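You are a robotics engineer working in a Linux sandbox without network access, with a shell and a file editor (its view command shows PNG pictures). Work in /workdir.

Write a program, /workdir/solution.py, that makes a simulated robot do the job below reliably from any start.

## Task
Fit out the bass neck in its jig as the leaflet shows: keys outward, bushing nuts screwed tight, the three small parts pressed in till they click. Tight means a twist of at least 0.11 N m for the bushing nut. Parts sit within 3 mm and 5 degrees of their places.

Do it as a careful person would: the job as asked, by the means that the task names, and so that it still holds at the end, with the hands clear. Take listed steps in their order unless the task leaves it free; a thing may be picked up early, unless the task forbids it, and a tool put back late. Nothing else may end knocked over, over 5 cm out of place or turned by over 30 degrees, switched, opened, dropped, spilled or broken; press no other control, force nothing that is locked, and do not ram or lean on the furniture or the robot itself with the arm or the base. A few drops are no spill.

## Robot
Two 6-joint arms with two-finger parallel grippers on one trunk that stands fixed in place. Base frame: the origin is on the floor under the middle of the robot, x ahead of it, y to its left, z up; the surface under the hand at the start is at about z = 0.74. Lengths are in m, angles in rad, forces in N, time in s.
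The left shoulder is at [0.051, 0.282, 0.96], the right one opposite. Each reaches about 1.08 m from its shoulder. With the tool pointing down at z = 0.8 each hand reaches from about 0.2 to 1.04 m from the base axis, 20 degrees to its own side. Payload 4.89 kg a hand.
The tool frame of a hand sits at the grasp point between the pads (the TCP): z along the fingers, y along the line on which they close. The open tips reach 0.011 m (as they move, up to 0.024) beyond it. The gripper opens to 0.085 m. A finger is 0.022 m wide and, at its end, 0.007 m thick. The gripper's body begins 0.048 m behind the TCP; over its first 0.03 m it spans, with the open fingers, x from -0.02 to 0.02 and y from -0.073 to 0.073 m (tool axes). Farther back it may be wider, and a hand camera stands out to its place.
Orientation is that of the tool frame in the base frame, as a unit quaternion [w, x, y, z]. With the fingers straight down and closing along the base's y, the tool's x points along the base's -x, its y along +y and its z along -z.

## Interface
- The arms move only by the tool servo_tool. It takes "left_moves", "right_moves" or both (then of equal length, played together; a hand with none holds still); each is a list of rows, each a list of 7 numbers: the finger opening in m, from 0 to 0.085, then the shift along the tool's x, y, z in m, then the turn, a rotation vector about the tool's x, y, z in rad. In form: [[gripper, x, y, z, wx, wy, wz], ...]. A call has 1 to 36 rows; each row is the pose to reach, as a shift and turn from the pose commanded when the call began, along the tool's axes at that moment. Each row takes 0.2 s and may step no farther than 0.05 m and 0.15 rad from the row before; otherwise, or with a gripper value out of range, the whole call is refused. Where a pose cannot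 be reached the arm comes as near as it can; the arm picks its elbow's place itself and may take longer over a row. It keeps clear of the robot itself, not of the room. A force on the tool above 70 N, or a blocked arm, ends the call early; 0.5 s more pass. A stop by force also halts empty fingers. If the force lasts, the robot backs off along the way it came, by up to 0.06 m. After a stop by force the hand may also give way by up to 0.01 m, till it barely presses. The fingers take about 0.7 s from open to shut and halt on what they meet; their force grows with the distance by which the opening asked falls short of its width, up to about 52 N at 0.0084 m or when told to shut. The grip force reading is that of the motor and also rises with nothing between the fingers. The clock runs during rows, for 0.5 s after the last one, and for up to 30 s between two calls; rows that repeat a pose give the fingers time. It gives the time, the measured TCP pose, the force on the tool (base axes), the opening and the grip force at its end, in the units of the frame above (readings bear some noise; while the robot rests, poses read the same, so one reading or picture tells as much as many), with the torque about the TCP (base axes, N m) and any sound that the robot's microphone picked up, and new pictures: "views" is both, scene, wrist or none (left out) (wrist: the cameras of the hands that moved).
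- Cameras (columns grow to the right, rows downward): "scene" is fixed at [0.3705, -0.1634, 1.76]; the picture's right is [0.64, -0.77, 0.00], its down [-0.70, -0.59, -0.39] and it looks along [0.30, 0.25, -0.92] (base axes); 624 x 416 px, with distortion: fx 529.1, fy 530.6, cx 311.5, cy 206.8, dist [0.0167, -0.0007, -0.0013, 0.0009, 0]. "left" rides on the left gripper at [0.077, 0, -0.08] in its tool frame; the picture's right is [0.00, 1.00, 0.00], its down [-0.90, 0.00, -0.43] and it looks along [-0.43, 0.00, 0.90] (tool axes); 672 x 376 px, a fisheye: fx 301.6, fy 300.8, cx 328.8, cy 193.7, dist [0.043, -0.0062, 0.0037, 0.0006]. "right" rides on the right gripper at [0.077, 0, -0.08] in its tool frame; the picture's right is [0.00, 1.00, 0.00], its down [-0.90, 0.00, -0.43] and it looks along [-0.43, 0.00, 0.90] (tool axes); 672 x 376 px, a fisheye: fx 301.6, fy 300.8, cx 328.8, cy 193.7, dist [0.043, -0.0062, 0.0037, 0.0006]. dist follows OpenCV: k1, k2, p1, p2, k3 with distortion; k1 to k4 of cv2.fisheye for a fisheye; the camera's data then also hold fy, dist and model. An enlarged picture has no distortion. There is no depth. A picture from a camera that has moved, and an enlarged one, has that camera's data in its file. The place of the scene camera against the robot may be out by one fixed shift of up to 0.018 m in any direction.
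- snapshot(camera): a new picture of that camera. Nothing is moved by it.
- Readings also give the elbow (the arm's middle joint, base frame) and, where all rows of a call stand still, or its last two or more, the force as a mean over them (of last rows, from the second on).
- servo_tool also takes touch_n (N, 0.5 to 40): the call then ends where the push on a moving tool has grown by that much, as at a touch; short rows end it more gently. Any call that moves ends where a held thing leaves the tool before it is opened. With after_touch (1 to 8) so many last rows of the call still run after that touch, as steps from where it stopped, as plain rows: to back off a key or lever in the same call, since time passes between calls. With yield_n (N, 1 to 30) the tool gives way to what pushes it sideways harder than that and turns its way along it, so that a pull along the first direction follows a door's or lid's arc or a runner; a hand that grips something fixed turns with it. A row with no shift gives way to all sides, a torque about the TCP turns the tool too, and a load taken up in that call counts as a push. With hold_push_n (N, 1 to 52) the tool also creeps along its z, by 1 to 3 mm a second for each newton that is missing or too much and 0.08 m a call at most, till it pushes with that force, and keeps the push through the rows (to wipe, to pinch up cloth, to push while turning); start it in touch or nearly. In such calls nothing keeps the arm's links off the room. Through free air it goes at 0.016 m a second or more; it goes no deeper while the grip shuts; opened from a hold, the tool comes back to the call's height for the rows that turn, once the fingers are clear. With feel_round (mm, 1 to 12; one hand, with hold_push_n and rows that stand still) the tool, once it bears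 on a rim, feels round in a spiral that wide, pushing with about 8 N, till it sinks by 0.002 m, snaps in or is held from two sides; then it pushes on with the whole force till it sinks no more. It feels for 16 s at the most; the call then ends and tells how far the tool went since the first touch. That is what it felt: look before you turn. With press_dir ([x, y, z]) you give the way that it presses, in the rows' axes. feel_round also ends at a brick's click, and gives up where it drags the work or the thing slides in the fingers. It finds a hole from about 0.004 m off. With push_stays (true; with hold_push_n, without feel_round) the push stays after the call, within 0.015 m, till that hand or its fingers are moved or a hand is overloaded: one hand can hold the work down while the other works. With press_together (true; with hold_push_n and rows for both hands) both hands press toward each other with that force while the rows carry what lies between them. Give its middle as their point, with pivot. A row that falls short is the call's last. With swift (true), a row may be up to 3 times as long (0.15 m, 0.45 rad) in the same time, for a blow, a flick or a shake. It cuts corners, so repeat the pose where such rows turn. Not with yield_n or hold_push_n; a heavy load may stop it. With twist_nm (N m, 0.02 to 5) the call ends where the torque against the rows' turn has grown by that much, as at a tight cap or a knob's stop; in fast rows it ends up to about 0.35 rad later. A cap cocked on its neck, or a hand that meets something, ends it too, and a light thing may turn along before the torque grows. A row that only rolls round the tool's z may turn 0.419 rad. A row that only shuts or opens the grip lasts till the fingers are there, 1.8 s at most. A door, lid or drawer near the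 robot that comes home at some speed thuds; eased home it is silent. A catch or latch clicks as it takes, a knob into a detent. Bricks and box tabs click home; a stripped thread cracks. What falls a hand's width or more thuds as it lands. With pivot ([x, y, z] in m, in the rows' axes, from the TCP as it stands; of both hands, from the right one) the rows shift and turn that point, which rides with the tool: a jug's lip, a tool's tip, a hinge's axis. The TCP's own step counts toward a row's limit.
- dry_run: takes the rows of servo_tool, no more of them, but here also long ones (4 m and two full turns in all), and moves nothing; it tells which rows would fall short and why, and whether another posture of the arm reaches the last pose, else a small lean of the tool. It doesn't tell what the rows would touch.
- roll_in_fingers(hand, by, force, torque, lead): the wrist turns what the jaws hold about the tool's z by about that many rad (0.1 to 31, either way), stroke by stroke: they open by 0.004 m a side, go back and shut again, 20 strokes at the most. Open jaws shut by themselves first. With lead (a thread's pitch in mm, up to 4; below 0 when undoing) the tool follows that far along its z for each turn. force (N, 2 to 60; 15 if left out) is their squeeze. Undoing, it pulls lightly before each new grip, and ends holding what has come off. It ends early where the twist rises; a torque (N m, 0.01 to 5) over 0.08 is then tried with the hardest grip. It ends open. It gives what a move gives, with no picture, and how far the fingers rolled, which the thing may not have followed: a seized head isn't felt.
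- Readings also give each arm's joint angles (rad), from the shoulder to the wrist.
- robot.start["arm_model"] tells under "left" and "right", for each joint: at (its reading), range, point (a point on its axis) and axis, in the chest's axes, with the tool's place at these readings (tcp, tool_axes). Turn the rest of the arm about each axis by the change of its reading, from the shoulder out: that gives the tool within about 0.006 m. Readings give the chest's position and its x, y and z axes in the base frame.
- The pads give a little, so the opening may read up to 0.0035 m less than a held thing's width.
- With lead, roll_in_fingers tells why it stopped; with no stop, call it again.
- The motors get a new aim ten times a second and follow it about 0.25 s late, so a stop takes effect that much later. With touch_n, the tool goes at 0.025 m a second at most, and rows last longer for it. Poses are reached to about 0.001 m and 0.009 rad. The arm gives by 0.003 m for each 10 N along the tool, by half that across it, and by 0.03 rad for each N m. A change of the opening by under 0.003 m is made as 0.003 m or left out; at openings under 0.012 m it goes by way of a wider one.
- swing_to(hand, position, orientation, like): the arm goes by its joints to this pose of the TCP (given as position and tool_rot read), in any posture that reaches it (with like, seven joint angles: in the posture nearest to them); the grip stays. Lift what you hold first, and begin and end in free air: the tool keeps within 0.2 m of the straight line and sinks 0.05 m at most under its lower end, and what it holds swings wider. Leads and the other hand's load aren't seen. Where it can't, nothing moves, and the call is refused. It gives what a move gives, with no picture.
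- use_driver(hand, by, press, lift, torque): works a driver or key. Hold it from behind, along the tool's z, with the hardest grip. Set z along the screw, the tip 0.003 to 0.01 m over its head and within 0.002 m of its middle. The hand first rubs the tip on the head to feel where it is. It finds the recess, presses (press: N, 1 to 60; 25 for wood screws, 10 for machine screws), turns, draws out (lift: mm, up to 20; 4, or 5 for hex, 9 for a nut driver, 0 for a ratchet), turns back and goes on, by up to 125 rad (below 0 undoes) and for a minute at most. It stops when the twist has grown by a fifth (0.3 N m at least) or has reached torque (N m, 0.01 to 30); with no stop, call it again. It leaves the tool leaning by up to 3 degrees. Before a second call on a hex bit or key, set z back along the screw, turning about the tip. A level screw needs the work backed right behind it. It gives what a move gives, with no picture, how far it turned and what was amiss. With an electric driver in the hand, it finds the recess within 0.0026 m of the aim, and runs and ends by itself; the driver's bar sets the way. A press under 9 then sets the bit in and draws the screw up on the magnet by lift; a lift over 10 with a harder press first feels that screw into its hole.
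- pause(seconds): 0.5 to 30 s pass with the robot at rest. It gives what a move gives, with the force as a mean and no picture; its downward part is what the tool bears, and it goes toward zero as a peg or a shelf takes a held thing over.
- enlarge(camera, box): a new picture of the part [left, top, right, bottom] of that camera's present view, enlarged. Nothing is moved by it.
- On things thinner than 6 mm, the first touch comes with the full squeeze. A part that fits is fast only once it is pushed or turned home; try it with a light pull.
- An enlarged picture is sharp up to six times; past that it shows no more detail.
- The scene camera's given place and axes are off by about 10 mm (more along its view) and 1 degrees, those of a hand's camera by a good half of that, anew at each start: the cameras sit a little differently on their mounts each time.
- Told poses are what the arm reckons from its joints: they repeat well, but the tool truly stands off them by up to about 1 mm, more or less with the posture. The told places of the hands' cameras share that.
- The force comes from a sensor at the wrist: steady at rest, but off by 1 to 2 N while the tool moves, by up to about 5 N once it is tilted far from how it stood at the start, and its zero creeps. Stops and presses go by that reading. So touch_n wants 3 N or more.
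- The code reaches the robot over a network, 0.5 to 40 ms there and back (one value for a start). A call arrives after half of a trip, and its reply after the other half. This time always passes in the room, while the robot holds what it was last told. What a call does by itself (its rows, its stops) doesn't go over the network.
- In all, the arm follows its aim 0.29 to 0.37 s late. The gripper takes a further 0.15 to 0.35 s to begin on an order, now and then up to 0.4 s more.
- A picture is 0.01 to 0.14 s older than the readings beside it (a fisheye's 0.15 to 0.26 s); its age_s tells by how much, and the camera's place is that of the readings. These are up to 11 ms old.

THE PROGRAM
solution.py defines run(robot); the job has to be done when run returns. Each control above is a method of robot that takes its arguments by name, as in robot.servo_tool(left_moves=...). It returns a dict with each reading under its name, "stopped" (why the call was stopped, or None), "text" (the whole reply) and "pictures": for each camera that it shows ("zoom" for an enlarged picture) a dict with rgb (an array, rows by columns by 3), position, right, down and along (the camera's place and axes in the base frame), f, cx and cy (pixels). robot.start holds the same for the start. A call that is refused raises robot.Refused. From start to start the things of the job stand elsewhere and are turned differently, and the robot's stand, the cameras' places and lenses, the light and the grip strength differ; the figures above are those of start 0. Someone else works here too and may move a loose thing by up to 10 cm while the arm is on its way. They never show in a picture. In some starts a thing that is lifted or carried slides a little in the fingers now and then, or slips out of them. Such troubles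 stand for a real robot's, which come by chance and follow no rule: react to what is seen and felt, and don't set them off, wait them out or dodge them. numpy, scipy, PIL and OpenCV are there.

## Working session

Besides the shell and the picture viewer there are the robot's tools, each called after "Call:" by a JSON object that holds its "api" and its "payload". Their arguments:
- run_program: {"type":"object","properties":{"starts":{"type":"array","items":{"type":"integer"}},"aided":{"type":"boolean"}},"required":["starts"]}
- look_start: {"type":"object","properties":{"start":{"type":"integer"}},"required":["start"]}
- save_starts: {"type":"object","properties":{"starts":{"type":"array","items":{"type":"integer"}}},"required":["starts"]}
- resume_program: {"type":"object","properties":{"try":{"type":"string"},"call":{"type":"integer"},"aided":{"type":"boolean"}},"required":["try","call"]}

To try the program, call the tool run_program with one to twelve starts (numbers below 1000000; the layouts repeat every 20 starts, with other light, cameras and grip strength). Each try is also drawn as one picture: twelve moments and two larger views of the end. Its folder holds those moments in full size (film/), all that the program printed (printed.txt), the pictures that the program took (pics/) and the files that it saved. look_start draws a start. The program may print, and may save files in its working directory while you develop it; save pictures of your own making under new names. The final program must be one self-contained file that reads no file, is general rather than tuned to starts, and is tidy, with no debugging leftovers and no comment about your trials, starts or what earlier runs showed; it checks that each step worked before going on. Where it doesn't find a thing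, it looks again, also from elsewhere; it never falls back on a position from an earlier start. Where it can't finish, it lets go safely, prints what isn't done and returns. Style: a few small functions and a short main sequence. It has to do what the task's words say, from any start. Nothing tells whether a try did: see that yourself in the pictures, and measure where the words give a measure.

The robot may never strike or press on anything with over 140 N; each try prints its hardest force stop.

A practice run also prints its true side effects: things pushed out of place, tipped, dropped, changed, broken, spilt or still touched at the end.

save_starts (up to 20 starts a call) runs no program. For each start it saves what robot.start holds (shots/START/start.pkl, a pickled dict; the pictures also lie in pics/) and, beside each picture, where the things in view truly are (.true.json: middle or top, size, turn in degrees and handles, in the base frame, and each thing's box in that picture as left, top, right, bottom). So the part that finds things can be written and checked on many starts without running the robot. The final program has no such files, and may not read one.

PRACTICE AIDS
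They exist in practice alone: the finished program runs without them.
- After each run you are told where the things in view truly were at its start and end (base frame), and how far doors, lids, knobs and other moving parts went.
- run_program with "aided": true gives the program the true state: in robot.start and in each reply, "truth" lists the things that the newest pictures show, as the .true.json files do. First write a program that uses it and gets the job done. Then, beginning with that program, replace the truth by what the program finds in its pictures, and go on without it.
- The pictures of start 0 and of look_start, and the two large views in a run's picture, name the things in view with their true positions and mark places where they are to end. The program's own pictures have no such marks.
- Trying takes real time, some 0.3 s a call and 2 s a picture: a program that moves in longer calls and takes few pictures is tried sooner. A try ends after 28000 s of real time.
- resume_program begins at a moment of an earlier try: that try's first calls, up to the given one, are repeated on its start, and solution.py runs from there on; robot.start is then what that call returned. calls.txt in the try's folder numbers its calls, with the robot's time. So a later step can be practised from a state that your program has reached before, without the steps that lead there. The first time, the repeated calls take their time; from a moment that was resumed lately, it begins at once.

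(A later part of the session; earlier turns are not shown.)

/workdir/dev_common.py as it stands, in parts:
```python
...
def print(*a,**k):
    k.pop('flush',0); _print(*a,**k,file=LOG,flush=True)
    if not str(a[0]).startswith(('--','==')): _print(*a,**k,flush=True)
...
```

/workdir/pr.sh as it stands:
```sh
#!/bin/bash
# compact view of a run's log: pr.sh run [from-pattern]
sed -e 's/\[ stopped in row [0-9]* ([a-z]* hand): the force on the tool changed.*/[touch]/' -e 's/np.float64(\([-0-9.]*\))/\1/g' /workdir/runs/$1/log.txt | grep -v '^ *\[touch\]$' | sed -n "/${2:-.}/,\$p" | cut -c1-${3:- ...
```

```bash
cd /workdir && ./pr.sh 039_start61 "step 5" 170 | grep -v "spot 0\.[5-7]" | head -90
```

```text
-- step 5 bushing nut
    examine 1.15 ('bushing nut', '[632.5 266.4 752.7] yaw -165.4 tilt 2.0') [183, 184]
    merit -0.01 of 115
    pick left bushing nut 185 e 0.78 [ 0. -0. -0.] yaw -15
      down False [-0.  -0.4 -0.3]
      grip 16.0 of 16.0 37.6 [-1.1  0.3 -0.8] [-0.3  0.1 -0.3]
    sight 186 [0.66 0.66 0.66 0.62] [-0.1  0.1  0. ] [5.9 4.5 0.7]
    base [ 0.9 -0.6  0. ] 0.47
    rim [0.3 0.  0.7] [-1.1  0.5 -0.2]
    sight 188 [0.65 0.65 0.56 0.56] [-0.6 -0.  -0. ] [-1.5 -3.  -3.6]
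    base [ 0.8 -0.7  0. ] 0.41
    in [ 0.5 -0.2  5.2] [-1.7  1.1  6.3]
    inspect 190 [-0.3  0.7  7.5] yaw -0.7 tilt 1.9 aside -0.4 0.79
== state 8 at call 656, real 1412 s, cpu 342 s, sim None
    
-- step 6 bushing nut
    examine 1.15 ('bushing nut', '[545.  -26.7 740.2] yaw -144.8 tilt 1.6') [192, 193]
    merit -0.03 of 44
    pick left bushing nut 194 e 0.79 [-0.3 -0.1 -0. ] yaw 5
      down False [ 0.2 -0.3 -0.4]
      grip 16.0 of 16.0 37.6 [-0.9  0.7 -0.7] [ 0.2 -0.3 -0.3]
    sight 195 [0.68 0.68 0.67 0.56] [0.1 0.  0. ] [ 2.2 -6.2 -0.6]
    base [ 0.4 -0.1  0. ] 0.38
    rim [-0.4  0.1  0.2] [ 0.  -0.2  0.3]
    sight 197 [0.66 0.66 0.66 0.65] [-0.1 -0.   0. ] [-2.5 -2.6  6.8]
    base [0.3 0.  0. ] 0.32
    in [ 0.4 -0.3  5.2] [-2.4  1.3  8.7]
    inspect 199 [-0.3  0.2  6.4] yaw -0.4 tilt 1.0 aside 0.0 0.79
== state 9 at call 692, real 1474 s, cpu 345 s, sim None
    
-- step 7 bushing nut
    examine 1.07 ('bushing nut', '[513.8 312.  740.6] yaw -143.3 tilt 1.1') [201, 202]
    merit -0.11 of 60
    pick left bushing nut 203 e 0.86 [-0.3 -0.1 -0. ] yaw 90
      down False [ 0.1 -0.  -0.3]
      grip 18.5 of 18.4 37.9 [-1.1  0.1 -0.1] [ 0.1 -0.1 -0.3]
    merit 4.25 of 89
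PRACTICE DROP of bushing nut at [489.5 283.2 815.2]
Trouble: the bushing nut has slipped out
== state 10 at call 718, real 1513 s, cpu 349 s, sim 1463.8
    
-- step 7 bushing nut
    survey 4 [204]
    spot 1.00 0.31 bushing nut [490.1 283.3 741. ] yaw -158.9 tilt 1.6
    examine 1.10 ('bushing nut', '[490.  283.5 740.3] yaw -157.8 tilt 0.9') [208, 209]
    examine 1.08 ('bushing nut', '[490.  283.6 740.5] yaw 22.2 tilt 1.3') [210, 211]
    merit -0.57 of 33
    pick left bushing nut 212 e 0.80 [0.2 0.1 0. ] yaw -8
      down False [ 0.3 -0.1  0.2]
      grip 16.0 of 16.0 37.5 [-0.3  0.3 -0.6] [ 0.3 -0.1  0.3]
    sight 213 [0.68 0.67 0.67 0.68] [ 0.6 -0.1 -0. ] [-2.3  5.3 37.3]
    base [ 0.8 -0.4  0. ] 0.64
    rim [ 0.7 -0.3  0.7] [-0.5  0.3  0.4]
    sight 215 [0.67 0.67 0.53 0.56] [-1.  0.  0.] [ 1.2 -6.  20. ]
    base [ 0.9 -0.9  0. ] 0.57
    in [-0.1 -0.6  5.1] [-2.9  1.2  8.3]
    inspect 217 [-0.3  0.   5.2] yaw 3.5 tilt 0.5 aside -0.1 0.77
== state 11 at call 769, real 1594 s, cpu 355 s, sim None
    
-- step 8 bushing nut
    examine 1.19 ('bushing nut', '[464.5 305.2 740.8] yaw 60.7 tilt 0.1') [219, 220]
    merit -0.02 of 132
    pick left bushing nut 221 e 0.76 [-0.2 -0.2 -0. ] yaw 31
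      down False [-0.4 -0.2 -0.2]
      grip 16.0 of 16.0 38.1 [-0.7  0.2 -0.7] [-0.4 -0.2 -0.2]
PRACTICE DROP of bushing nut at [587.2  76.5 859.2]
Trouble: the bushing nut has slipped out
== state 12 at call 794, real 1635 s, cpu 358 s, sim 1593.5
    
-- step 8 bushing nut
    survey 4 [222]
    examine 0.44 ('bushing nut', '[671.9  62.6 775.4] yaw 36.6 tilt 99.6') [226, 227]
      more 0.38 ('bushing nut', '[699.3  71.3 777.4] yaw -172.8 tilt 111.3') [226, 227, 228, 229]
    examine 0.45 ('bushing nut', '[635.5 -14.  810.4] yaw -178.4 tilt 111.0') [230, 231]
      more 0.35 ('bushing nut', '[619.3 -12.1 804.7] yaw 60.4 tilt 97.7') [230, 231, 232, 233]
    examine 0.52 ('bushing nut', '[535.5  70.7 776. ] yaw 157.7 tilt 99.1') [234, 235]
      more 0.42 ('bushing nut', '[541.2  69.7 764. ] yaw 51.2 tilt 4.6') [234, 235, 236, 237]
    examine 0.49 ('bushing nut', '[662.  138.7 775.8] yaw -110.9 tilt 101.3') [238, 239]
      more 0.42 ('bushing nut', '[661.9 138.7 775.9] yaw -109.4 tilt 101.8') [238, 239, 240, 241]
    survey 28 [242]
    spot 0.82 0.04 bushing nut [ 929.8 -523.3  752.1] yaw 60.6 tilt 101.0
    examine 0.00 None []
    examine 0.39 ('bushing nut', '[681.3 404.7 751.4] yaw 157.6 tilt 100.4') [270, 271]
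    examine 0.00 None []
    examine 0.31 ('bushing nut', '[ 868.6 -496.2  747.1] yaw -115.1 tilt 60.3') [272]
    examine 0.37 ('bushing nut', '[ 297.  -522.8  753.5] yaw 60.4 tilt 102.7') [273, 274]
    examine 0.49 ('bushing nut', '[680.9 468.1 750.9] yaw -122.3 tilt 94.4') [275, 276]
      more 0.33 ('bushing nut', '[680.8 468.  750.8] yaw -124.5 tilt 93.9') [275, 276, 277, 278]
    examine 0.45 ('bushing nut', '[ 468.1 -522.9  753.6] yaw 61.8 tilt 103.4') [279, 280]
      more 0.42 ('bushing nut', '[ 478.9 -522.9  753.6] yaw 61.5 tilt 102.5') [279, 280, 281, 282]
```

```bash
cd /workdir && ./pr.sh 039_start64 "step 0" 170 | grep -v "spot 0\.[5-7]" | head -130
```

```text
-- step 0 machine head
    examine 1.15 ('machine head', '[314.4  97.8 739.6] yaw 165.5 tilt 0.1') [115, 116]
    merit -0.03 of 20
    pick left machine head 117 e 0.73 [ 0.2 -0.5 -0. ] yaw -74
      down False [ 0.3 -0.7  0.6]
      grip 9.2 of 9.5 35.7 [-0.7 -0.2  0.5] [ 0.3 -0.7  0.5]
    sight 118 [0.63 0.63 0.59 0.61] [ 0.1  0.1 -0. ] [4.1 1.  6.3]
    base [0.1 0.1 0. ] 0.93
    rim [ 0.2 -0.3 -0.1] [-0.2  0.1  0.8]
    sight 120 [0.62 0.68 0.56 0.61] [ 0.1 -0.3  0. ] [ 0.1 -2.4  1.1]
    base [ 0.  -0.3  0. ] 0.88
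    in [-0.3 -0.4  0. ] [-2.4  1.   8. ]
    inspect 122 [ 0.2  0.4 -2. ] yaw -0.1 tilt 0.5 aside -0.4 0.71
== state 1 at call 348, real 735 s, cpu 143 s, sim None
    
-- step 1 machine head
    examine 1.11 ('machine head', '[ 463.3 -108.8  740.3] yaw 50.0 tilt 0.0') [124, 125]
    merit -0.06 of 21
    pick left machine head 126 e 0.63 [ 0.2 -0.2  0. ] yaw -40
      down False [ 0.5  0.5 -0.4]
      grip 9.2 of 9.5 35.3 [-0.3 -0.1  0.2] [ 0.5  0.5 -0.5]
    sight 127 [0.65 0.65 0.61 0.63] [ 0.3 -0.5 -0. ] [ 5.9 -6.1  4.1]
    base [ 0.1 -0.2  0. ] 0.87
    rim [-0.1  0.1  0.4] [-0.7 -0.4  0.5]
    sight 129 [0.67 0.6  0.63 0.6 ] [-0.1  0.3 -0. ] [-4.9  5.8 -7.2]
    base [ 0.1  0.1 -0. ] 0.76
    in [ 0.2 -0.  -0.1] [-2.8  0.4  8.6]
    inspect 131 [ 0.4 -0.4 -0.9] yaw 0.4 tilt 0.6 aside 0.4 0.66
== state 2 at call 390, real 795 s, cpu 148 s, sim None
    
-- step 2 machine head
    examine 1.14 ('machine head', '[ 427.4 -237.8  740.2] yaw -71.0 tilt 0.0') [133, 134]
    merit -0.08 of 20
    pick right machine head 135 e 0.68 [ 0.1 -0.1  0. ] yaw 19
      down False [-0.3  0.3 -0.3]
      grip 9.2 of 9.5 36.1 [-0.8 -0.2  1.1] [-0.4  0.3 -0.4]
    sight 136 [0.71 0.7  0.55 0.46] [ 0.4 -0.1 -0. ] [ 1.9 -8.2  8.1]
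    base [-0.1 -0.  -0. ] 0.79
    rim [ 0.5 -0.3  0.3] [-0.1 -0.6  1.9]
    sight 138 [0.72 0.72 0.57 0.5 ] [-0.3  0.1 -0. ] [-1.2  4.1  2.5]
    base [0.  0.1 0. ] 0.68
    in [-0.   0.4  0.2] [-1.9 -1.5  7.8]
    inspect 140 [-0.1  0.   0.5] yaw 0.5 tilt 0.5 aside 0.1 0.69
== state 3 at call 433, real 848 s, cpu 151 s, sim None
    
-- step 3 machine head
    examine 1.13 ('machine head', '[ 549.5 -307.   740.8] yaw -106.7 tilt 0.0') [142, 143]
    merit -0.17 of 21
    pick right machine head 144 e 0.71 [ 0.1  0.  -0. ] yaw -77
      down False [0.6 0.2 0.3]
      grip 9.2 of 9.5 35.7 [-0.4 -0.3  1.4] [0.6 0.2 0.2]
PRACTICE DROP of machine head at [538.5  45.5 836.7]
Trouble: the machine head has slipped out
== state 4 at call 457, real 885 s, cpu 154 s, sim 993.2
    
-- step 3 machine head
    survey 4 [145]
    spot 0.96 0.41 machine head [501.2  45.3 740.5] yaw 58.7 tilt 0.5
    examine 1.07 ('machine head', '[501.3  45.5 739.7] yaw 58.1 tilt 0.1') [149, 150]
    examine 1.04 ('machine head', '[501.3  45.3 740.1] yaw 58.2 tilt 0.1') [151, 152]
    merit -0.00 of 20
    pick left machine head 153 e 0.69 [-0.  -0.3  0. ] yaw -32
      down False [-0.7 -0.3  0.3]
      grip 9.2 of 9.5 36.0 [-0.4 -0.1  0.3] [-0.7 -0.4  0.2]
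    sight 154 [0.65 0.64 0.62 0.62] [-0.   0.4 -0. ] [-1.6  6.9 -0.3]
    base [0.1 0.1 0. ] 0.75
    rim [ 0.6 -0.3  0. ] [-0.3  0.   0.6]
    sight 156 [0.66 0.66 0.62 0.6 ] [ 0.2 -0.2  0. ] [10.4  2.   3.6]
    base [0.2 0.  0. ] 0.72
    in [-0.3 -0.1  0. ] [-0.9  1.2  7.6]
    inspect 158 [-0.5 -0.2 -1. ] yaw -0.6 tilt 0.8 aside -0.5 0.68
== state 5 at call 522, real 971 s, cpu 165 s, sim None
    
-- step 4 bass neck
    head 0.59 [-0.1  0.4 -0.7] yaw -0.4 tilt 1.2 [160, 161]
    head 0.54 [ 0.2 -0.3 -0.5] yaw 0.1 tilt 0.2 [160, 161]
    head 0.65 [-0.1  0.3  0.2] yaw 0.4 tilt 0.3 [160, 161]
    head 0.66 [-0.3 -0.1  0.1] yaw -0.2 tilt 0.3 [160, 161]
    examine 1.12 ('truss rod cover', '[552.6  17.7 754.7] yaw -117.7 tilt 33.3') [162, 163]
    merit 3.90 of 6
    pick left truss rod cover 164 e 0.80 [ 0.3  0.1 -0. ] yaw -29
      down False [ 0.5  0.3 -1.8]
      grip 34.0 of 34.4 17.9 [ 0.1 -1.7  4.5] [ 1.1 -0.1 -0.5]
    merit 4.14 of 86
      [ stopped in row 4 (left hand): the held thing left the tool; the commanded pose is now the measured one | heard  ]
Trouble: the truss rod cover has slipped out
== state 6 at call 548, real 1013 s, cpu 170 s, sim 1151.5
    
-- step 4 bass neck
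    survey 4 [165]
    spot 1.14 0.28 truss rod cover [529.5  27.7 760.4] yaw -83.1 tilt 176.1
    examine 1.20 ('truss rod cover', '[529.6  28.  759.4] yaw -172.1 tilt 177.6') [169, 170]
    head 0.58 [-0.1  0.3 -1. ] yaw -0.5 tilt 1.2 [171, 172]
    head 0.55 [-0.1 -0.2 -0.1] yaw -0.3 tilt 0.4 [171, 172]
    head 0.63 [-0.1  0.1  0.2] yaw 0.2 tilt 0.3 [171, 172]
    head 0.65 [-0.4  0.1 -0.1] yaw -0.3 tilt 0.3 [171, 172]
    examine 1.21 ('truss rod cover', '[530.3  28.4 759.2] yaw 149.3 tilt 178.7') [173, 174]
    merit -0.01 of 6
    pick right truss rod cover 175 e 0.82 [0.4 0.3 0. ] yaw 39
      down False [ 0.2 -0.4  0.3]
      grip 22.1 of 21.9 35.7 [-0.8 -0.5  1.9] [ 0.2 -0.4  0.4]
    merit 4.19 of 89
    set down [370.1 -97.2 747.9] yaw 140.3 tilt 178.7 [-0.3 -0.4  1.2] yaw 30 pitch 0
    neck 0.81 [709.7 142.4 740.4] yaw -96.2 tilt 0.6 [177, 178, 179]
    merit -0.22 of 24
    pick right bass neck 180 e 0.80 [-0.1 -0.3 -0. ] yaw 84
      down False [ 0.2 -0.1 -0.3]
      grip 46.5 of 46.3 35.6 [-0.3 -0.8  1.4] [ 0.1 -0.2 -0.3]
PRACTICE DROP of bass neck at [625.3 -47.6 882.1]
Trouble: the bass neck has slipped out
== state 7 at call 625, real 1134 s, cpu 178 s, sim 1309.9
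    
-- step 4 bass neck
    survey 25 [181]
    big bass neck 0.23 [ 559.6 -126.   740. ] yaw -88.1 tilt 0.0
      aslant 0.015 0.21 [514.1 137.4 742.8] yaw 75.6 tilt 13.8
      aslant 0.015 0.22 [604.1 511.5 718.1] yaw -100.0 tilt 24.1
      aslant 0.015 0.73 [739.1 145.7 764.8] yaw -170.7 tilt 178.7
    spot 1.18 0.53 bushing nut [428.8 -10.9 740.7] yaw 28.5 tilt 1.4
    examine 1.16 ('bushing nut', '[428.9 -10.8 740.4] yaw 28.9 tilt 0.9') [206, 207]
    spot 1.11 0.53 bushing nut [389.2 227.5 740. ] yaw 37.3 tilt 1.7
    examine 1.16 ('bushing nut', '[388.9 227.5 741.1] yaw 36.4 tilt 0.9') [208, 209]
    spot 1.09 0.52 bushing nut [415.8  64.2 740.6] yaw 15.7 tilt 1.9
    examine 1.16 ('bushing nut', '[415.8  64.1 741. ] yaw -165.4 tilt 0.7') [210, 211]
    spot 1.19 0.50 string retainer [332.9 327.7 739.4] yaw -7.7 tilt 1.3
    examine 1.33 ('string retainer', '[332.6 328.  740.1] yaw 9.5 tilt 1.3') [212, 213]
    spot 1.00 0.46 bushing nut [699.  263.1 740.7] yaw -173.8 tilt 0.7
    examine 1.18 ('bushing nut', '[699.  263.2 740.7] yaw -174.1 tilt 0.6') [214, 215]
    spot 1.18 0.45 truss rod cover [369.4 -97.4 747.3] yaw 83.2 tilt 176.8
    examine 1.29 ('truss rod cover', '[369.8 -97.5 747.5] yaw 75.0 tilt 177.8') [216, 217]
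```

```bash
cd /workdir && ./pr.sh 039_start74 "step 4" 170 | grep -v "spot 0\.[5-7]" | head -90; echo ======; ./pr.sh 039_start68 "step 4" 170 | grep -v "spot 0\.[5-7]" | head -70
```

```text
-- step 4 bass neck
    head 0.60 [-0.1  0.5 -0.1] yaw 0.1 tilt 0.6 [123, 124]
    head 0.62 [ 0.5 -0.3 -0.4] yaw 1.0 tilt 0.4 [123, 124]
    head 0.65 [-0.4 -0.1  0.4] yaw -0.6 tilt 0.3 [123, 124]
    head 0.65 [ 0.4 -0.1  0.3] yaw -0.2 tilt 0.3 [123, 124]
    examine 1.15 ('bushing nut', '[ 656.2 -178.2  751.8] yaw -157.4 tilt 1.9') [125, 126]
    merit -0.01 of 102
    pick right bushing nut 127 e 0.78 [-0.1 -0.   0. ] yaw -0
      down False [-0.1 -0.1 -0.1]
      grip 16.1 of 17.1 41.1 [-0.2 -0.7  0.8] [-0.1 -0.1  0.1]
    merit 4.25 of 88
    set down [ 521.4 -199.1  740. ] yaw -157.4 tilt 0.0 [-0.3  0.  -0.3] yaw 0 pitch 0
    neck 0.85 [ 813.1 -151.8  740.6] yaw -97.3 tilt 0.4 [129, 130, 131]
    merit -0.25 of 12
    pick right bass neck 132 e 0.78 [ 0.2  0.1 -0. ] yaw 83
      down False [ 0.  -0.1  0. ]
      grip 46.3 of 46.3 40.4 [-0.1 -1.3  0.2] [-0.1  0.  -0.9]
PRACTICE DROP of bass neck at [ 702.8 -242.8  883.2]
Trouble: the bass neck has slipped out
== state 6 at call 478, real 969 s, cpu 194 s, sim 1011.7
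    
-- step 4 bass neck
    survey 28 [133]
    big bass neck 0.23 [ 634.1 -277.4  740. ] yaw -82.0 tilt 0.0
      aslant 0.015 0.20 [723.3 -35.1 747.2] yaw 94.5 tilt 4.5
      aslant 0.015 0.24 [698.6 362.1 726.4] yaw -90.2 tilt 4.5
      aslant 0.015 0.62 [924.3  11.5 778.6] yaw -96.1 tilt 151.2
      aslant 0.015 0.52 [ 896.  -398.1  783.6] yaw 80.7 tilt 155.3
      aslant 0.04 0.86 [709.9 -53.  773.3] yaw -93.7 tilt 5.5
    spot 1.20 0.47 bushing nut [505.6 -83.2 740.6] yaw 37.7 tilt 1.6
    examine 1.10 ('bushing nut', '[505.2 -83.1 740.2] yaw 36.5 tilt 0.6') [161, 162]
    spot 1.28 0.48 string retainer [ 449.2 -123.4  740.2] yaw 1.2 tilt 1.9
    examine 1.35 ('string retainer', '[ 449.2 -123.9  739.2] yaw 168.3 tilt 1.7') [163, 164]
    spot 1.05 0.48 bushing nut [ 520.8 -199.2  741. ] yaw 30.9 tilt 1.4
    examine 1.15 ('bushing nut', '[ 520.9 -198.9  740.5] yaw 31.7 tilt 1.3') [165, 166]
    spot 0.91 0.41 bushing nut [525.3 101.5 753.2] yaw 134.2 tilt 111.7
    examine 0.88 ('bushing nut', '[525.4 101.8 752.1] yaw 134.6 tilt 110.6') [167, 168]
      more 0.88 ('bushing nut', '[525.2 101.7 752.5] yaw 135.1 tilt 109.9') [167, 168, 169, 170]
    spot 1.29 0.33 truss rod cover [867.3  27.8 741.4] yaw 133.8 tilt 3.0
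    examine 1.41 ('truss rod cover', '[867.8  28.6 741.1] yaw 134.6 tilt 0.7') [171, 172]
    spot 1.16 0.29 string nut [692.9 186.2 755.5] yaw -53.1 tilt 89.1
    examine 1.34 ('string nut', '[693.3 186.4 754.2] yaw -52.2 tilt 89.2') [173, 174]
    spot 1.07 0.18 bushing nut [770.7  29.6 740.9] yaw -158.4 tilt 0.7
    examine 1.16 ('bushing nut', '[770.5  29.7 740.4] yaw 18.4 tilt 0.3') [175, 176]
    head 0.62 [-0.4  0.3 -0. ] yaw -0.9 tilt 0.5 [177, 178]
    head 0.63 [ 0.4 -0.3 -0.5] yaw 1.1 tilt 0.6 [177, 178]
    head 0.61 [ 0.3 -0.6  0.3] yaw -2.5 tilt 1.3 [177, 178]
    head 0.66 [ 0.3 -0.   0.1] yaw -0.2 tilt 0.4 [177, 178]
    neck 0.87 [709.7 -53.2 772.8] yaw -93.7 tilt 6.1 [179, 180, 181]
Trouble: the neck is out of the fingers' reach
== state 7 at call 610, real 1295 s, cpu 295 s, sim 1326.2
    
-- step 4 bass neck
    head 0.61 [-0.3  0.5  0. ] yaw -0.6 tilt 0.3 [182, 183]
    head 0.63 [ 0.5 -0.4 -0.5] yaw 1.1 tilt 0.7 [182, 183]
    head 0.65 [ 0.3 -1.1  0.1] yaw -1.2 tilt 2.2 [182, 183]
    head 0.66 [ 0.3 -0.2  0.1] yaw -0.3 tilt 0.3 [182, 183]
    neck 0.83 [709.6 -53.1 773.1] yaw -93.7 tilt 6.4 [184, 185, 186]
Trouble: the neck is out of the fingers' reach
== state 8 at call 628, real 1327 s, cpu 296 s, sim 1367.4
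    
-- step 4 bass neck
    head 0.62 [-0.4  0.3  0.2] yaw -0.8 tilt 0.6 [187, 188]
    head 0.63 [ 0.3 -0.4 -0.2] yaw 1.1 tilt 0.6 [187, 188]
    head 0.59 [ 0.5 -1.4  0.6] yaw -2.2 tilt 2.3 [187, 188]
    head 0.65 [ 0.3 -0.1  0.5] yaw -0.1 tilt 0.4 [187, 188]
    neck 0.86 [709.5 -53.1 772.9] yaw -93.6 tilt 6.0 [189, 190, 191]
Trouble: the neck is out of the fingers' reach
== state 9 at call 646, real 1357 s, cpu 297 s, sim 1408.5
    
-- step 4 bass neck
    head 0.62 [-0.3  0.5  0. ] yaw -0.6 tilt 0.4 [192, 193]
    head 0.63 [ 0.4 -0.4 -0.7] yaw 1.1 tilt 0.6 [192, 193]
    head 0.62 [ 0.  -0.8  0.2] yaw 0.1 tilt 1.9 [192, 193]
    head 0.66 [ 0.2 -0.1 -0. ] yaw -0.3 tilt 0.3 [192, 193]
    neck 0.84 [709.7 -52.9 772.2] yaw -93.7 tilt 6.2 [194, 195, 196]
Trouble: the neck is out of the fingers' reach
== state 10 at call 664, real 1387 s, cpu 298 s, sim 1451.4
    
-- step 4 bass neck
    head 0.63 [-0.4  0.2  0.3] yaw -0.8 tilt 0.4 [197, 198]
    head 0.64 [ 0.4 -0.3 -0.2] yaw 1.1 tilt 0.5 [197, 198]
    head 0.62 [ 0.4 -1.2  0.3] yaw -1.1 tilt 2.2 [197, 198]
    head 0.65 [ 0.3 -0.1  0.4] yaw -0.2 tilt 0.4 [197, 198]
    neck 0.85 [709.7 -53.1 773.2] yaw -93.7 tilt 6.0 [199, 200, 201]
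Trouble: the neck is out of the fingers' reach
== state 11 at call 682, real 1416 s, cpu 299 s, sim 1492.6
    
-- step 4 bass neck
    head 0.61 [-0.4  0.3  0.1] yaw -0.7 tilt 0.3 [202, 203]
======
-- step 4 bass neck
    head 0.61 [ 0.4  0.4 -0.5] yaw 0.4 tilt 0.5 [113, 114]
    head 0.65 [-0.3 -0.5 -0.1] yaw -0.4 tilt 0.3 [113, 114]
    head 0.63 [ 0.   0.6 -0.2] yaw -0.6 tilt 0.5 [113, 114]
    head 0.63 [ 0.2 -0.1 -0.1] yaw -0.4 tilt 0.2 [113, 114]
    neck 0.83 [721.6 -73.5 740.5] yaw -90.9 tilt 0.6 [115, 116, 117]
    merit -0.27 of 12
    pick right bass neck 118 e 0.77 [0.2 0.  0. ] yaw 89
      down False [ 0.6  0.2 -0.5]
      grip 46.4 of 46.3 29.8 [0.2 0.8 0.5] [ 0.4  0.2 -0.5]
PRACTICE DROP of bass neck at [ 608.3 -179.3  884.2]
Trouble: the bass neck has slipped out
== state 6 at call 441, real 976 s, cpu 269 s, sim 897.4
    
-- step 4 bass neck
    survey 25 [119]
    big bass neck 0.23 [ 560.4 -223.   740. ] yaw -87.9 tilt 0.0
      aslant 0.015 0.28 [ 561.9 -233.9  737.1] yaw -89.8 tilt 3.8
      aslant 0.015 0.24 [ 575.3 -589.5  737.5] yaw 94.1 tilt 4.3
      aslant 0.015 0.71 [734.4  24.7 765.7] yaw 107.3 tilt 178.9
    spot 1.19 0.49 bushing nut [373.2  81.3 741.1] yaw 13.6 tilt 0.8
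    examine 1.26 ('bushing nut', '[373.5  81.5 740.2] yaw 13.1 tilt 1.6') [144, 145]
    spot 1.19 0.47 bushing nut [409.3 156.5 741.5] yaw 28.2 tilt 1.7
    examine 1.21 ('bushing nut', '[409.6 156.2 740.3] yaw -151.7 tilt 1.2') [146, 147]
    spot 1.29 0.44 string retainer [476.7 -81.8 740.1] yaw 4.8 tilt 1.1
    examine 1.39 ('string retainer', '[476.6 -82.3 739.9] yaw 174.8 tilt 0.5') [148, 149]
    spot 1.19 0.36 bushing nut [419.5 249.3 741.2] yaw 20.4 tilt 1.5
    examine 1.22 ('bushing nut', '[419.6 249.5 740.2] yaw -159.0 tilt 1.2') [150, 151]
    spot 1.07 0.29 bushing nut [473.6 275.5 740.7] yaw -139.6 tilt 1.6
    examine 1.20 ('bushing nut', '[473.6 275.3 740.3] yaw -138.8 tilt 1.6') [152, 153]
    spot 0.92 0.33 string nut [418.  -40.1 742. ] yaw -12.1 tilt 85.7
    examine 1.32 ('string nut', '[417.8 -40.2 742.5] yaw -11.9 tilt 88.1') [154, 155]
    spot 1.29 0.31 truss rod cover [755.8 183.7 741.2] yaw 100.5 tilt 2.3
    examine 1.34 ('truss rod cover', '[756.4 183.6 740.2] yaw 102.0 tilt 0.8') [156, 157]
    head 0.60 [ 0.2  0.4 -0.2] yaw -0.1 tilt 0.8 [158, 159]
    head 0.67 [ 0.3 -0.5 -0.2] yaw 0.4 tilt 0.7 [158, 159]
    head 0.66 [-0.1  0.3  0.8] yaw 0.1 tilt 0.2 [158, 159]
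    head 0.66 [ 0.2 -0.2  0.3] yaw -0.5 tilt 0.3 [158, 159]
    neck 0.81 [734.4  24.6 765.2] yaw 159.7 tilt 179.5 [160, 161, 162]
    merit -0.93 of 210
    pick right bass neck 163 e 0.63 [ 0.5  0.8 -0. ] yaw 86
      down False [0.3 0.2 0.7]
      grip 45.6 of 46.3 29.4 [-1.   0.6  1.9] [0.1 0.1 0.7]
    handover True right 51.7 45.6 [2.2 1.  1.3] [-0.1 -0.3 -0.2]
    merit 0.53 of 2
      [ stopped in row 4 (left hand): the force on the tool passed its limit at 105 N (the readings are from after the stop); the commanded pose is now the me | heard  ]
    short [ 352.3 -172.3  791.2] yaw 0.0 tilt 180.0 [-19.2  34.   18.4] [ 0.908  0.55   0.     1.791  2.361  1.59  -0.557] time_s: 1241.3
left_position: [0.3328, -0.1397, 0.8093]
left_tool_rot: [0.011, 0.669, 0.743, 0.007]
left_contact_force: [-4.2, 9.6, -0.3]
left_wrist_torque: [-0.33, -0.57, 1.06]
left_grip_width: 0.08

Trouble: the left hand has not got to where it should
      [ stopped in row 5 (left hand): the held thing left the tool; the commanded pose is now the measured one | heard  ]
Trouble: the bass neck has slipped out
== state 7 at call 600, real 1321 s, cpu 334 s, sim 1250.0
    
-- step 4 bass neck
    survey 25 [164]
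    big bass neck 0.80 [ 422.7 -333.9  740. ] yaw 111.3 tilt 0.0
    spot 1.21 0.44 bushing nut [409.3 156.5 741.3] yaw 27.9 tilt 1.9
    examine 1.16 ('bushing nut', '[409.5 156.3 740.6] yaw 25.9 tilt 1.0') [189, 190]
    spot 1.14 0.44 bushing nut [381.7  85.5 740.8] yaw 43.5 tilt 1.2
    examine 1.22 ('bushing nut', '[382.2  85.7 740.2] yaw -136.3 tilt 1.0') [191, 192]
    spot 1.20 0.37 bushing nut [419.4 249.3 741.1] yaw 21.8 tilt 1.3
    examine 1.14 ('bushing nut', '[419.5 249.2 740.6] yaw -157.7 tilt 0.8') [193, 194]
    spot 1.28 0.44 string retainer [476.6 -82.2 740.3] yaw -179.4 tilt 0.9
    examine 1.37 ('string retainer', '[476.3 -82.5 740.3] yaw 175.2 tilt 1.1') [195, 196]
    spot 1.18 0.30 bushing nut [473.7 275.5 740.4] yaw 40.5 tilt 2.0
```

```bash
cd /workdir && ls runs/039_start68/film; cat runs/039_start68/film/*.txt 2>/dev/null | head; grep -n "" runs/039_start68/calls.txt | sed -n '565,602p' | cut -c1-220; ./pr.sh 039_start64 "state 7" 170 | grep -v "spot 0\.[5-7]" | sed -n '20,110p'
```

```text
00_0s.png
01_58s.png
02_150s.png
03_264s.png
04_444s.png
05_702s.png
06_1076s.png
07_1325s.png
08_1635s.png
09_2013s.png
10_2750s.png
11_3100s.png
565:565 1178.6 s servo_tool
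566:566 1179.5 s servo_tool
567:567 1183.3 s servo_tool
568:568 1184.5 s servo_tool
569:569 1185.4 s servo_tool
570:570 1190.0 s servo_tool
571:571 1191.3 s servo_tool
572:572 1192.5 s servo_tool
573:573 1193.4 s servo_tool
574:574 1194.2 s servo_tool
575:575 1195.5 s servo_tool
576:576 1199.7 s servo_tool
577:577 1204.3 s servo_tool
578:578 1207.2 s servo_tool
579:579 1210.8 s servo_tool
580:580 1212.8 s servo_tool
581:581 1215.0 s servo_tool
582:582 1215.9 s servo_tool
583:583 1220.5 s servo_tool
584:584 1222.4 s servo_tool
585:585 1226.4 s servo_tool
586:586 1227.9 s servo_tool
587:587 1230.6 s servo_tool
588:588 1231.8 s servo_tool
589:589 1232.7 s servo_tool
590:590 1235.5 s servo_tool
591:591 1237.0 s servo_tool
592:592 1237.8 s servo_tool
593:593 1240.1 s servo_tool
594:594 1241.3 s servo_tool
595:595 1242.8 s servo_tool
596:596 1244.2 s servo_tool
597:597 1245.7 s servo_tool
598:598 1247.9 s servo_tool
599:599 1249.2 s servo_tool
600:600 1250.0 s servo_tool
601:601 1254.7 s servo_tool
602:602 1258.3 s servo_tool
    examine 1.29 ('truss rod cover', '[369.8 -97.5 747.5] yaw 75.0 tilt 177.8') [216, 217]
    spot 1.05 0.36 string nut [291.7 273.7 743.7] yaw 39.5 tilt 93.8
    examine 1.30 ('string nut', '[292.7 274.6 742.1] yaw 38.8 tilt 89.1') [218, 219]
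    head 0.30 [-0.   0.7 -1.4] yaw 0.3 tilt 0.4 [220, 221]
    head 0.57 [ 0.  -0.1 -0.2] yaw -0.2 tilt 0.5 [220, 221]
    head 0.64 [-0.3 -0.4  0.3] yaw 0.4 tilt 0.2 [220, 221]
    head 0.65 [-0.1  0.2  0. ] yaw -0.2 tilt 0.4 [220, 221]
    neck 0.83 [739.  145.4 765.8] yaw 111.1 tilt 179.2 [222, 223, 224]
    merit -1.01 of 228
    pick left bass neck 225 e 0.66 [ 0.   0.2 -0. ] yaw -93
      down False [ 0.1  0.4 -0.1]
      grip 45.3 of 46.3 36.2 [ 0.1 -0.3  0. ] [0.  0.1 0.3]
      [ stopped in row 13 (left hand): the held thing left the tool; the commanded pose is now the measured one | heard thud ]
Trouble: the bass neck has slipped out
== state 8 at call 764, real 1426 s, cpu 241 s, sim 1626.4
    
-- step 0 machine head
    survey 4 [226]
    examine 0.48 ('machine head', '[ 414.6 -217.4  755.5] yaw -15.0 tilt 102.2') [230, 231]
      more 0.32 ('machine head', '[ 414.5 -217.4  755.4] yaw -15.6 tilt 102.1') [230, 231, 232, 233]
    examine 0.42 ('machine head', '[635.8 141.2 763.9] yaw 4.1 tilt 0.6') [234, 235]
      more 0.40 ('machine head', '[636.2 141.3 764.5] yaw 4.7 tilt 0.8') [234, 235, 236, 237]
    examine 0.15 ('machine head', '[660.4 121.8 786.5] yaw -45.6 tilt 106.5') [238, 239]
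    examine 0.39 ('machine head', '[480.2 133.4 763.6] yaw -12.8 tilt 0.6') [240, 241]
      more 0.35 ('machine head', '[480.2 133.2 763.3] yaw -12.8 tilt 1.0') [240, 241, 242, 243]
    survey 25 [244]
    examine 0.36 ('machine head', '[816.4  75.4 756.6] yaw -154.1 tilt 103.7') [269, 270]
      more 0.40 ('machine head', '[792.5  49.  755.3] yaw 4.8 tilt 101.6') [269, 270, 271, 272]
    examine 0.00 None [273, 274]
    examine 0.00 None []
    examine 0.00 None []
    examine 0.00 None []
    examine 0.50 ('machine head', '[805.9  70.4 740.1] yaw -140.7 tilt 0.3') [275, 276]
      more 0.47 ('machine head', '[805.8  70.1 740. ] yaw -140.9 tilt 0.7') [275, 276, 277, 278]
    examine 0.26 ('machine head', '[ 833.3 -151.7  755.8] yaw -161.7 tilt 101.7') [279, 280]
    examine 0.44 ('machine head', '[831.2 -47.6 756.3] yaw -123.0 tilt 103.8') [281, 282]
      more 0.31 ('machine head', '[831.4 -47.8 756.3] yaw -122.8 tilt 104.3') [281, 282, 283, 284]
    examine 0.41 ('machine head', '[211.5 149.9 755.3] yaw 7.7 tilt 101.0') [285, 286]
      more 0.39 ('machine head', '[186.9 198.7 739.9] yaw -179.4 tilt 1.0') [285, 286, 287, 288]
    examine 0.12 ('machine head', '[ 581.8 -277.5  767.6] yaw 87.4 tilt 104.0') [289, 290]
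    examine 0.40 ('machine head', '[ 525.  -510.2  754.8] yaw -93.6 tilt 100.0') [291, 292]
      more 0.36 ('machine head', '[ 525.  -510.1  754.6] yaw -93.5 tilt 99.9') [291, 292, 293, 294]
Trouble: no loose machine head is found
== state 9 at call 970, real 2248 s, cpu 609 s, sim 2324.5
    
-- step 0 machine head
    survey 4 [295]
    examine 0.45 ('machine head', '[ 422.5 -207.4  755.8] yaw -8.7 tilt 102.3') [299, 300]
      more 0.33 ('machine head', '[ 422.8 -207.4  755.5] yaw -8.5 tilt 102.3') [299, 300, 301, 302]
    examine 0.41 ('machine head', '[635.9 141.4 763.8] yaw 4.2 tilt 1.0') [303, 304]
      more 0.40 ('machine head', '[636.2 141.4 763.7] yaw 4.7 tilt 2.0') [303, 304, 305, 306]
    examine 0.17 ('machine head', '[661.  123.6 784.1] yaw -68.0 tilt 104.5') [307, 308]
    examine 0.38 ('machine head', '[480.2 133.6 763.6] yaw -12.6 tilt 0.3') [309, 310]
      more 0.35 ('machine head', '[479.2 134.  763.8] yaw -13.9 tilt 1.1') [309, 310, 311, 312]
Trouble: no loose machine head is found
== state 10 at call 1033, real 2533 s, cpu 728 s, sim 2581.3
    
-- step 0 machine head
    survey 4 [313]
    examine 0.46 ('machine head', '[ 422.5 -207.5  756.1] yaw -9.0 tilt 102.0') [317, 318]
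      more 0.33 ('machine head', '[ 422.5 -207.6  756. ] yaw -9.1 tilt 101.6') [317, 318, 319, 320]
    examine 0.42 ('machine head', '[635.8 141.4 763.5] yaw 4.3 tilt 0.6') [321, 322]
      more 0.40 ('machine head', '[635.9 141.4 763.6] yaw 4.5 tilt 1.0') [321, 322, 323, 324]
    examine 0.19 ('machine head', '[657.2 131.4 793.1] yaw 19.1 tilt 104.7') [325, 326]
    examine 0.00 None [327, 328]
Trouble: no loose machine head is found
== state 11 at call 1091, real 2780 s, cpu 829 s, sim 2809.4
    
-- step 0 machine head
    survey 4 [329]
    examine 0.45 ('machine head', '[ 422.5 -207.7  755.7] yaw -9.7 tilt 102.4') [333, 334]
      more 0.33 ('machine head', '[ 422.8 -207.9  755. ] yaw -11.1 tilt 102.1') [333, 334, 335, 336]
    examine 0.42 ('machine head', '[635.9 141.2 763.5] yaw 4.1 tilt 0.9') [337, 338]
      more 0.41 ('machine head', '[636.2 141.5 763.5] yaw 4.6 tilt 2.1') [337, 338, 339, 340]
    examine 0.20 ('machine head', '[658.5 125.9 789. ] yaw 21.8 tilt 104.3') [341, 342]
    examine 0.00 None [343, 344]
Trouble: no loose machine head is found
== state 12 at call 1149, real 3024 s, cpu 927 s, sim 3037.0
    
-- step 0 machine head
    survey 4 [345]
    examine 0.45 ('machine head', '[ 422.3 -207.5  756.1] yaw -9.7 tilt 102.6') [349, 350]
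      more 0.31 ('machine head', '[ 422.5 -207.6  755.5] yaw -10.4 tilt 102.5') [349, 350, 351, 352]
    examine 0.43 ('machine head', '[635.7 141.3 764.1] yaw 4.3 tilt 0.9') [353, 354]
      more 0.41 ('machine head', '[636.  141.3 763.9] yaw 4.6 tilt 1.7') [353, 354, 355, 356]
    examine 0.17 ('machine head', '[662.2 130.8 781.8] yaw -36.6 tilt 106.0') [357, 358]
    examine 0.00 None [359, 360]
Trouble: no loose machine head is found
== state 13 at call 1207, real 3273 s, cpu 1031 s, sim 3265.8
    
-- step 0 machine head
```

```bash
cd /workdir && python3 -c "
import cv2,numpy as np
a=[cv2.imread(f'runs/039_start68/film/{n}') for n in ('06_1076s.png','07_1325s.png')]
print(a[0].shape)
cv2.imwrite('tmp/a.png',np.hstack([cv2.resize(x,None,fx=.8,fy=.8,interpolation=cv2.INTER_AREA) for x in a]))
"
```

```text
(400, 640, 3)
```

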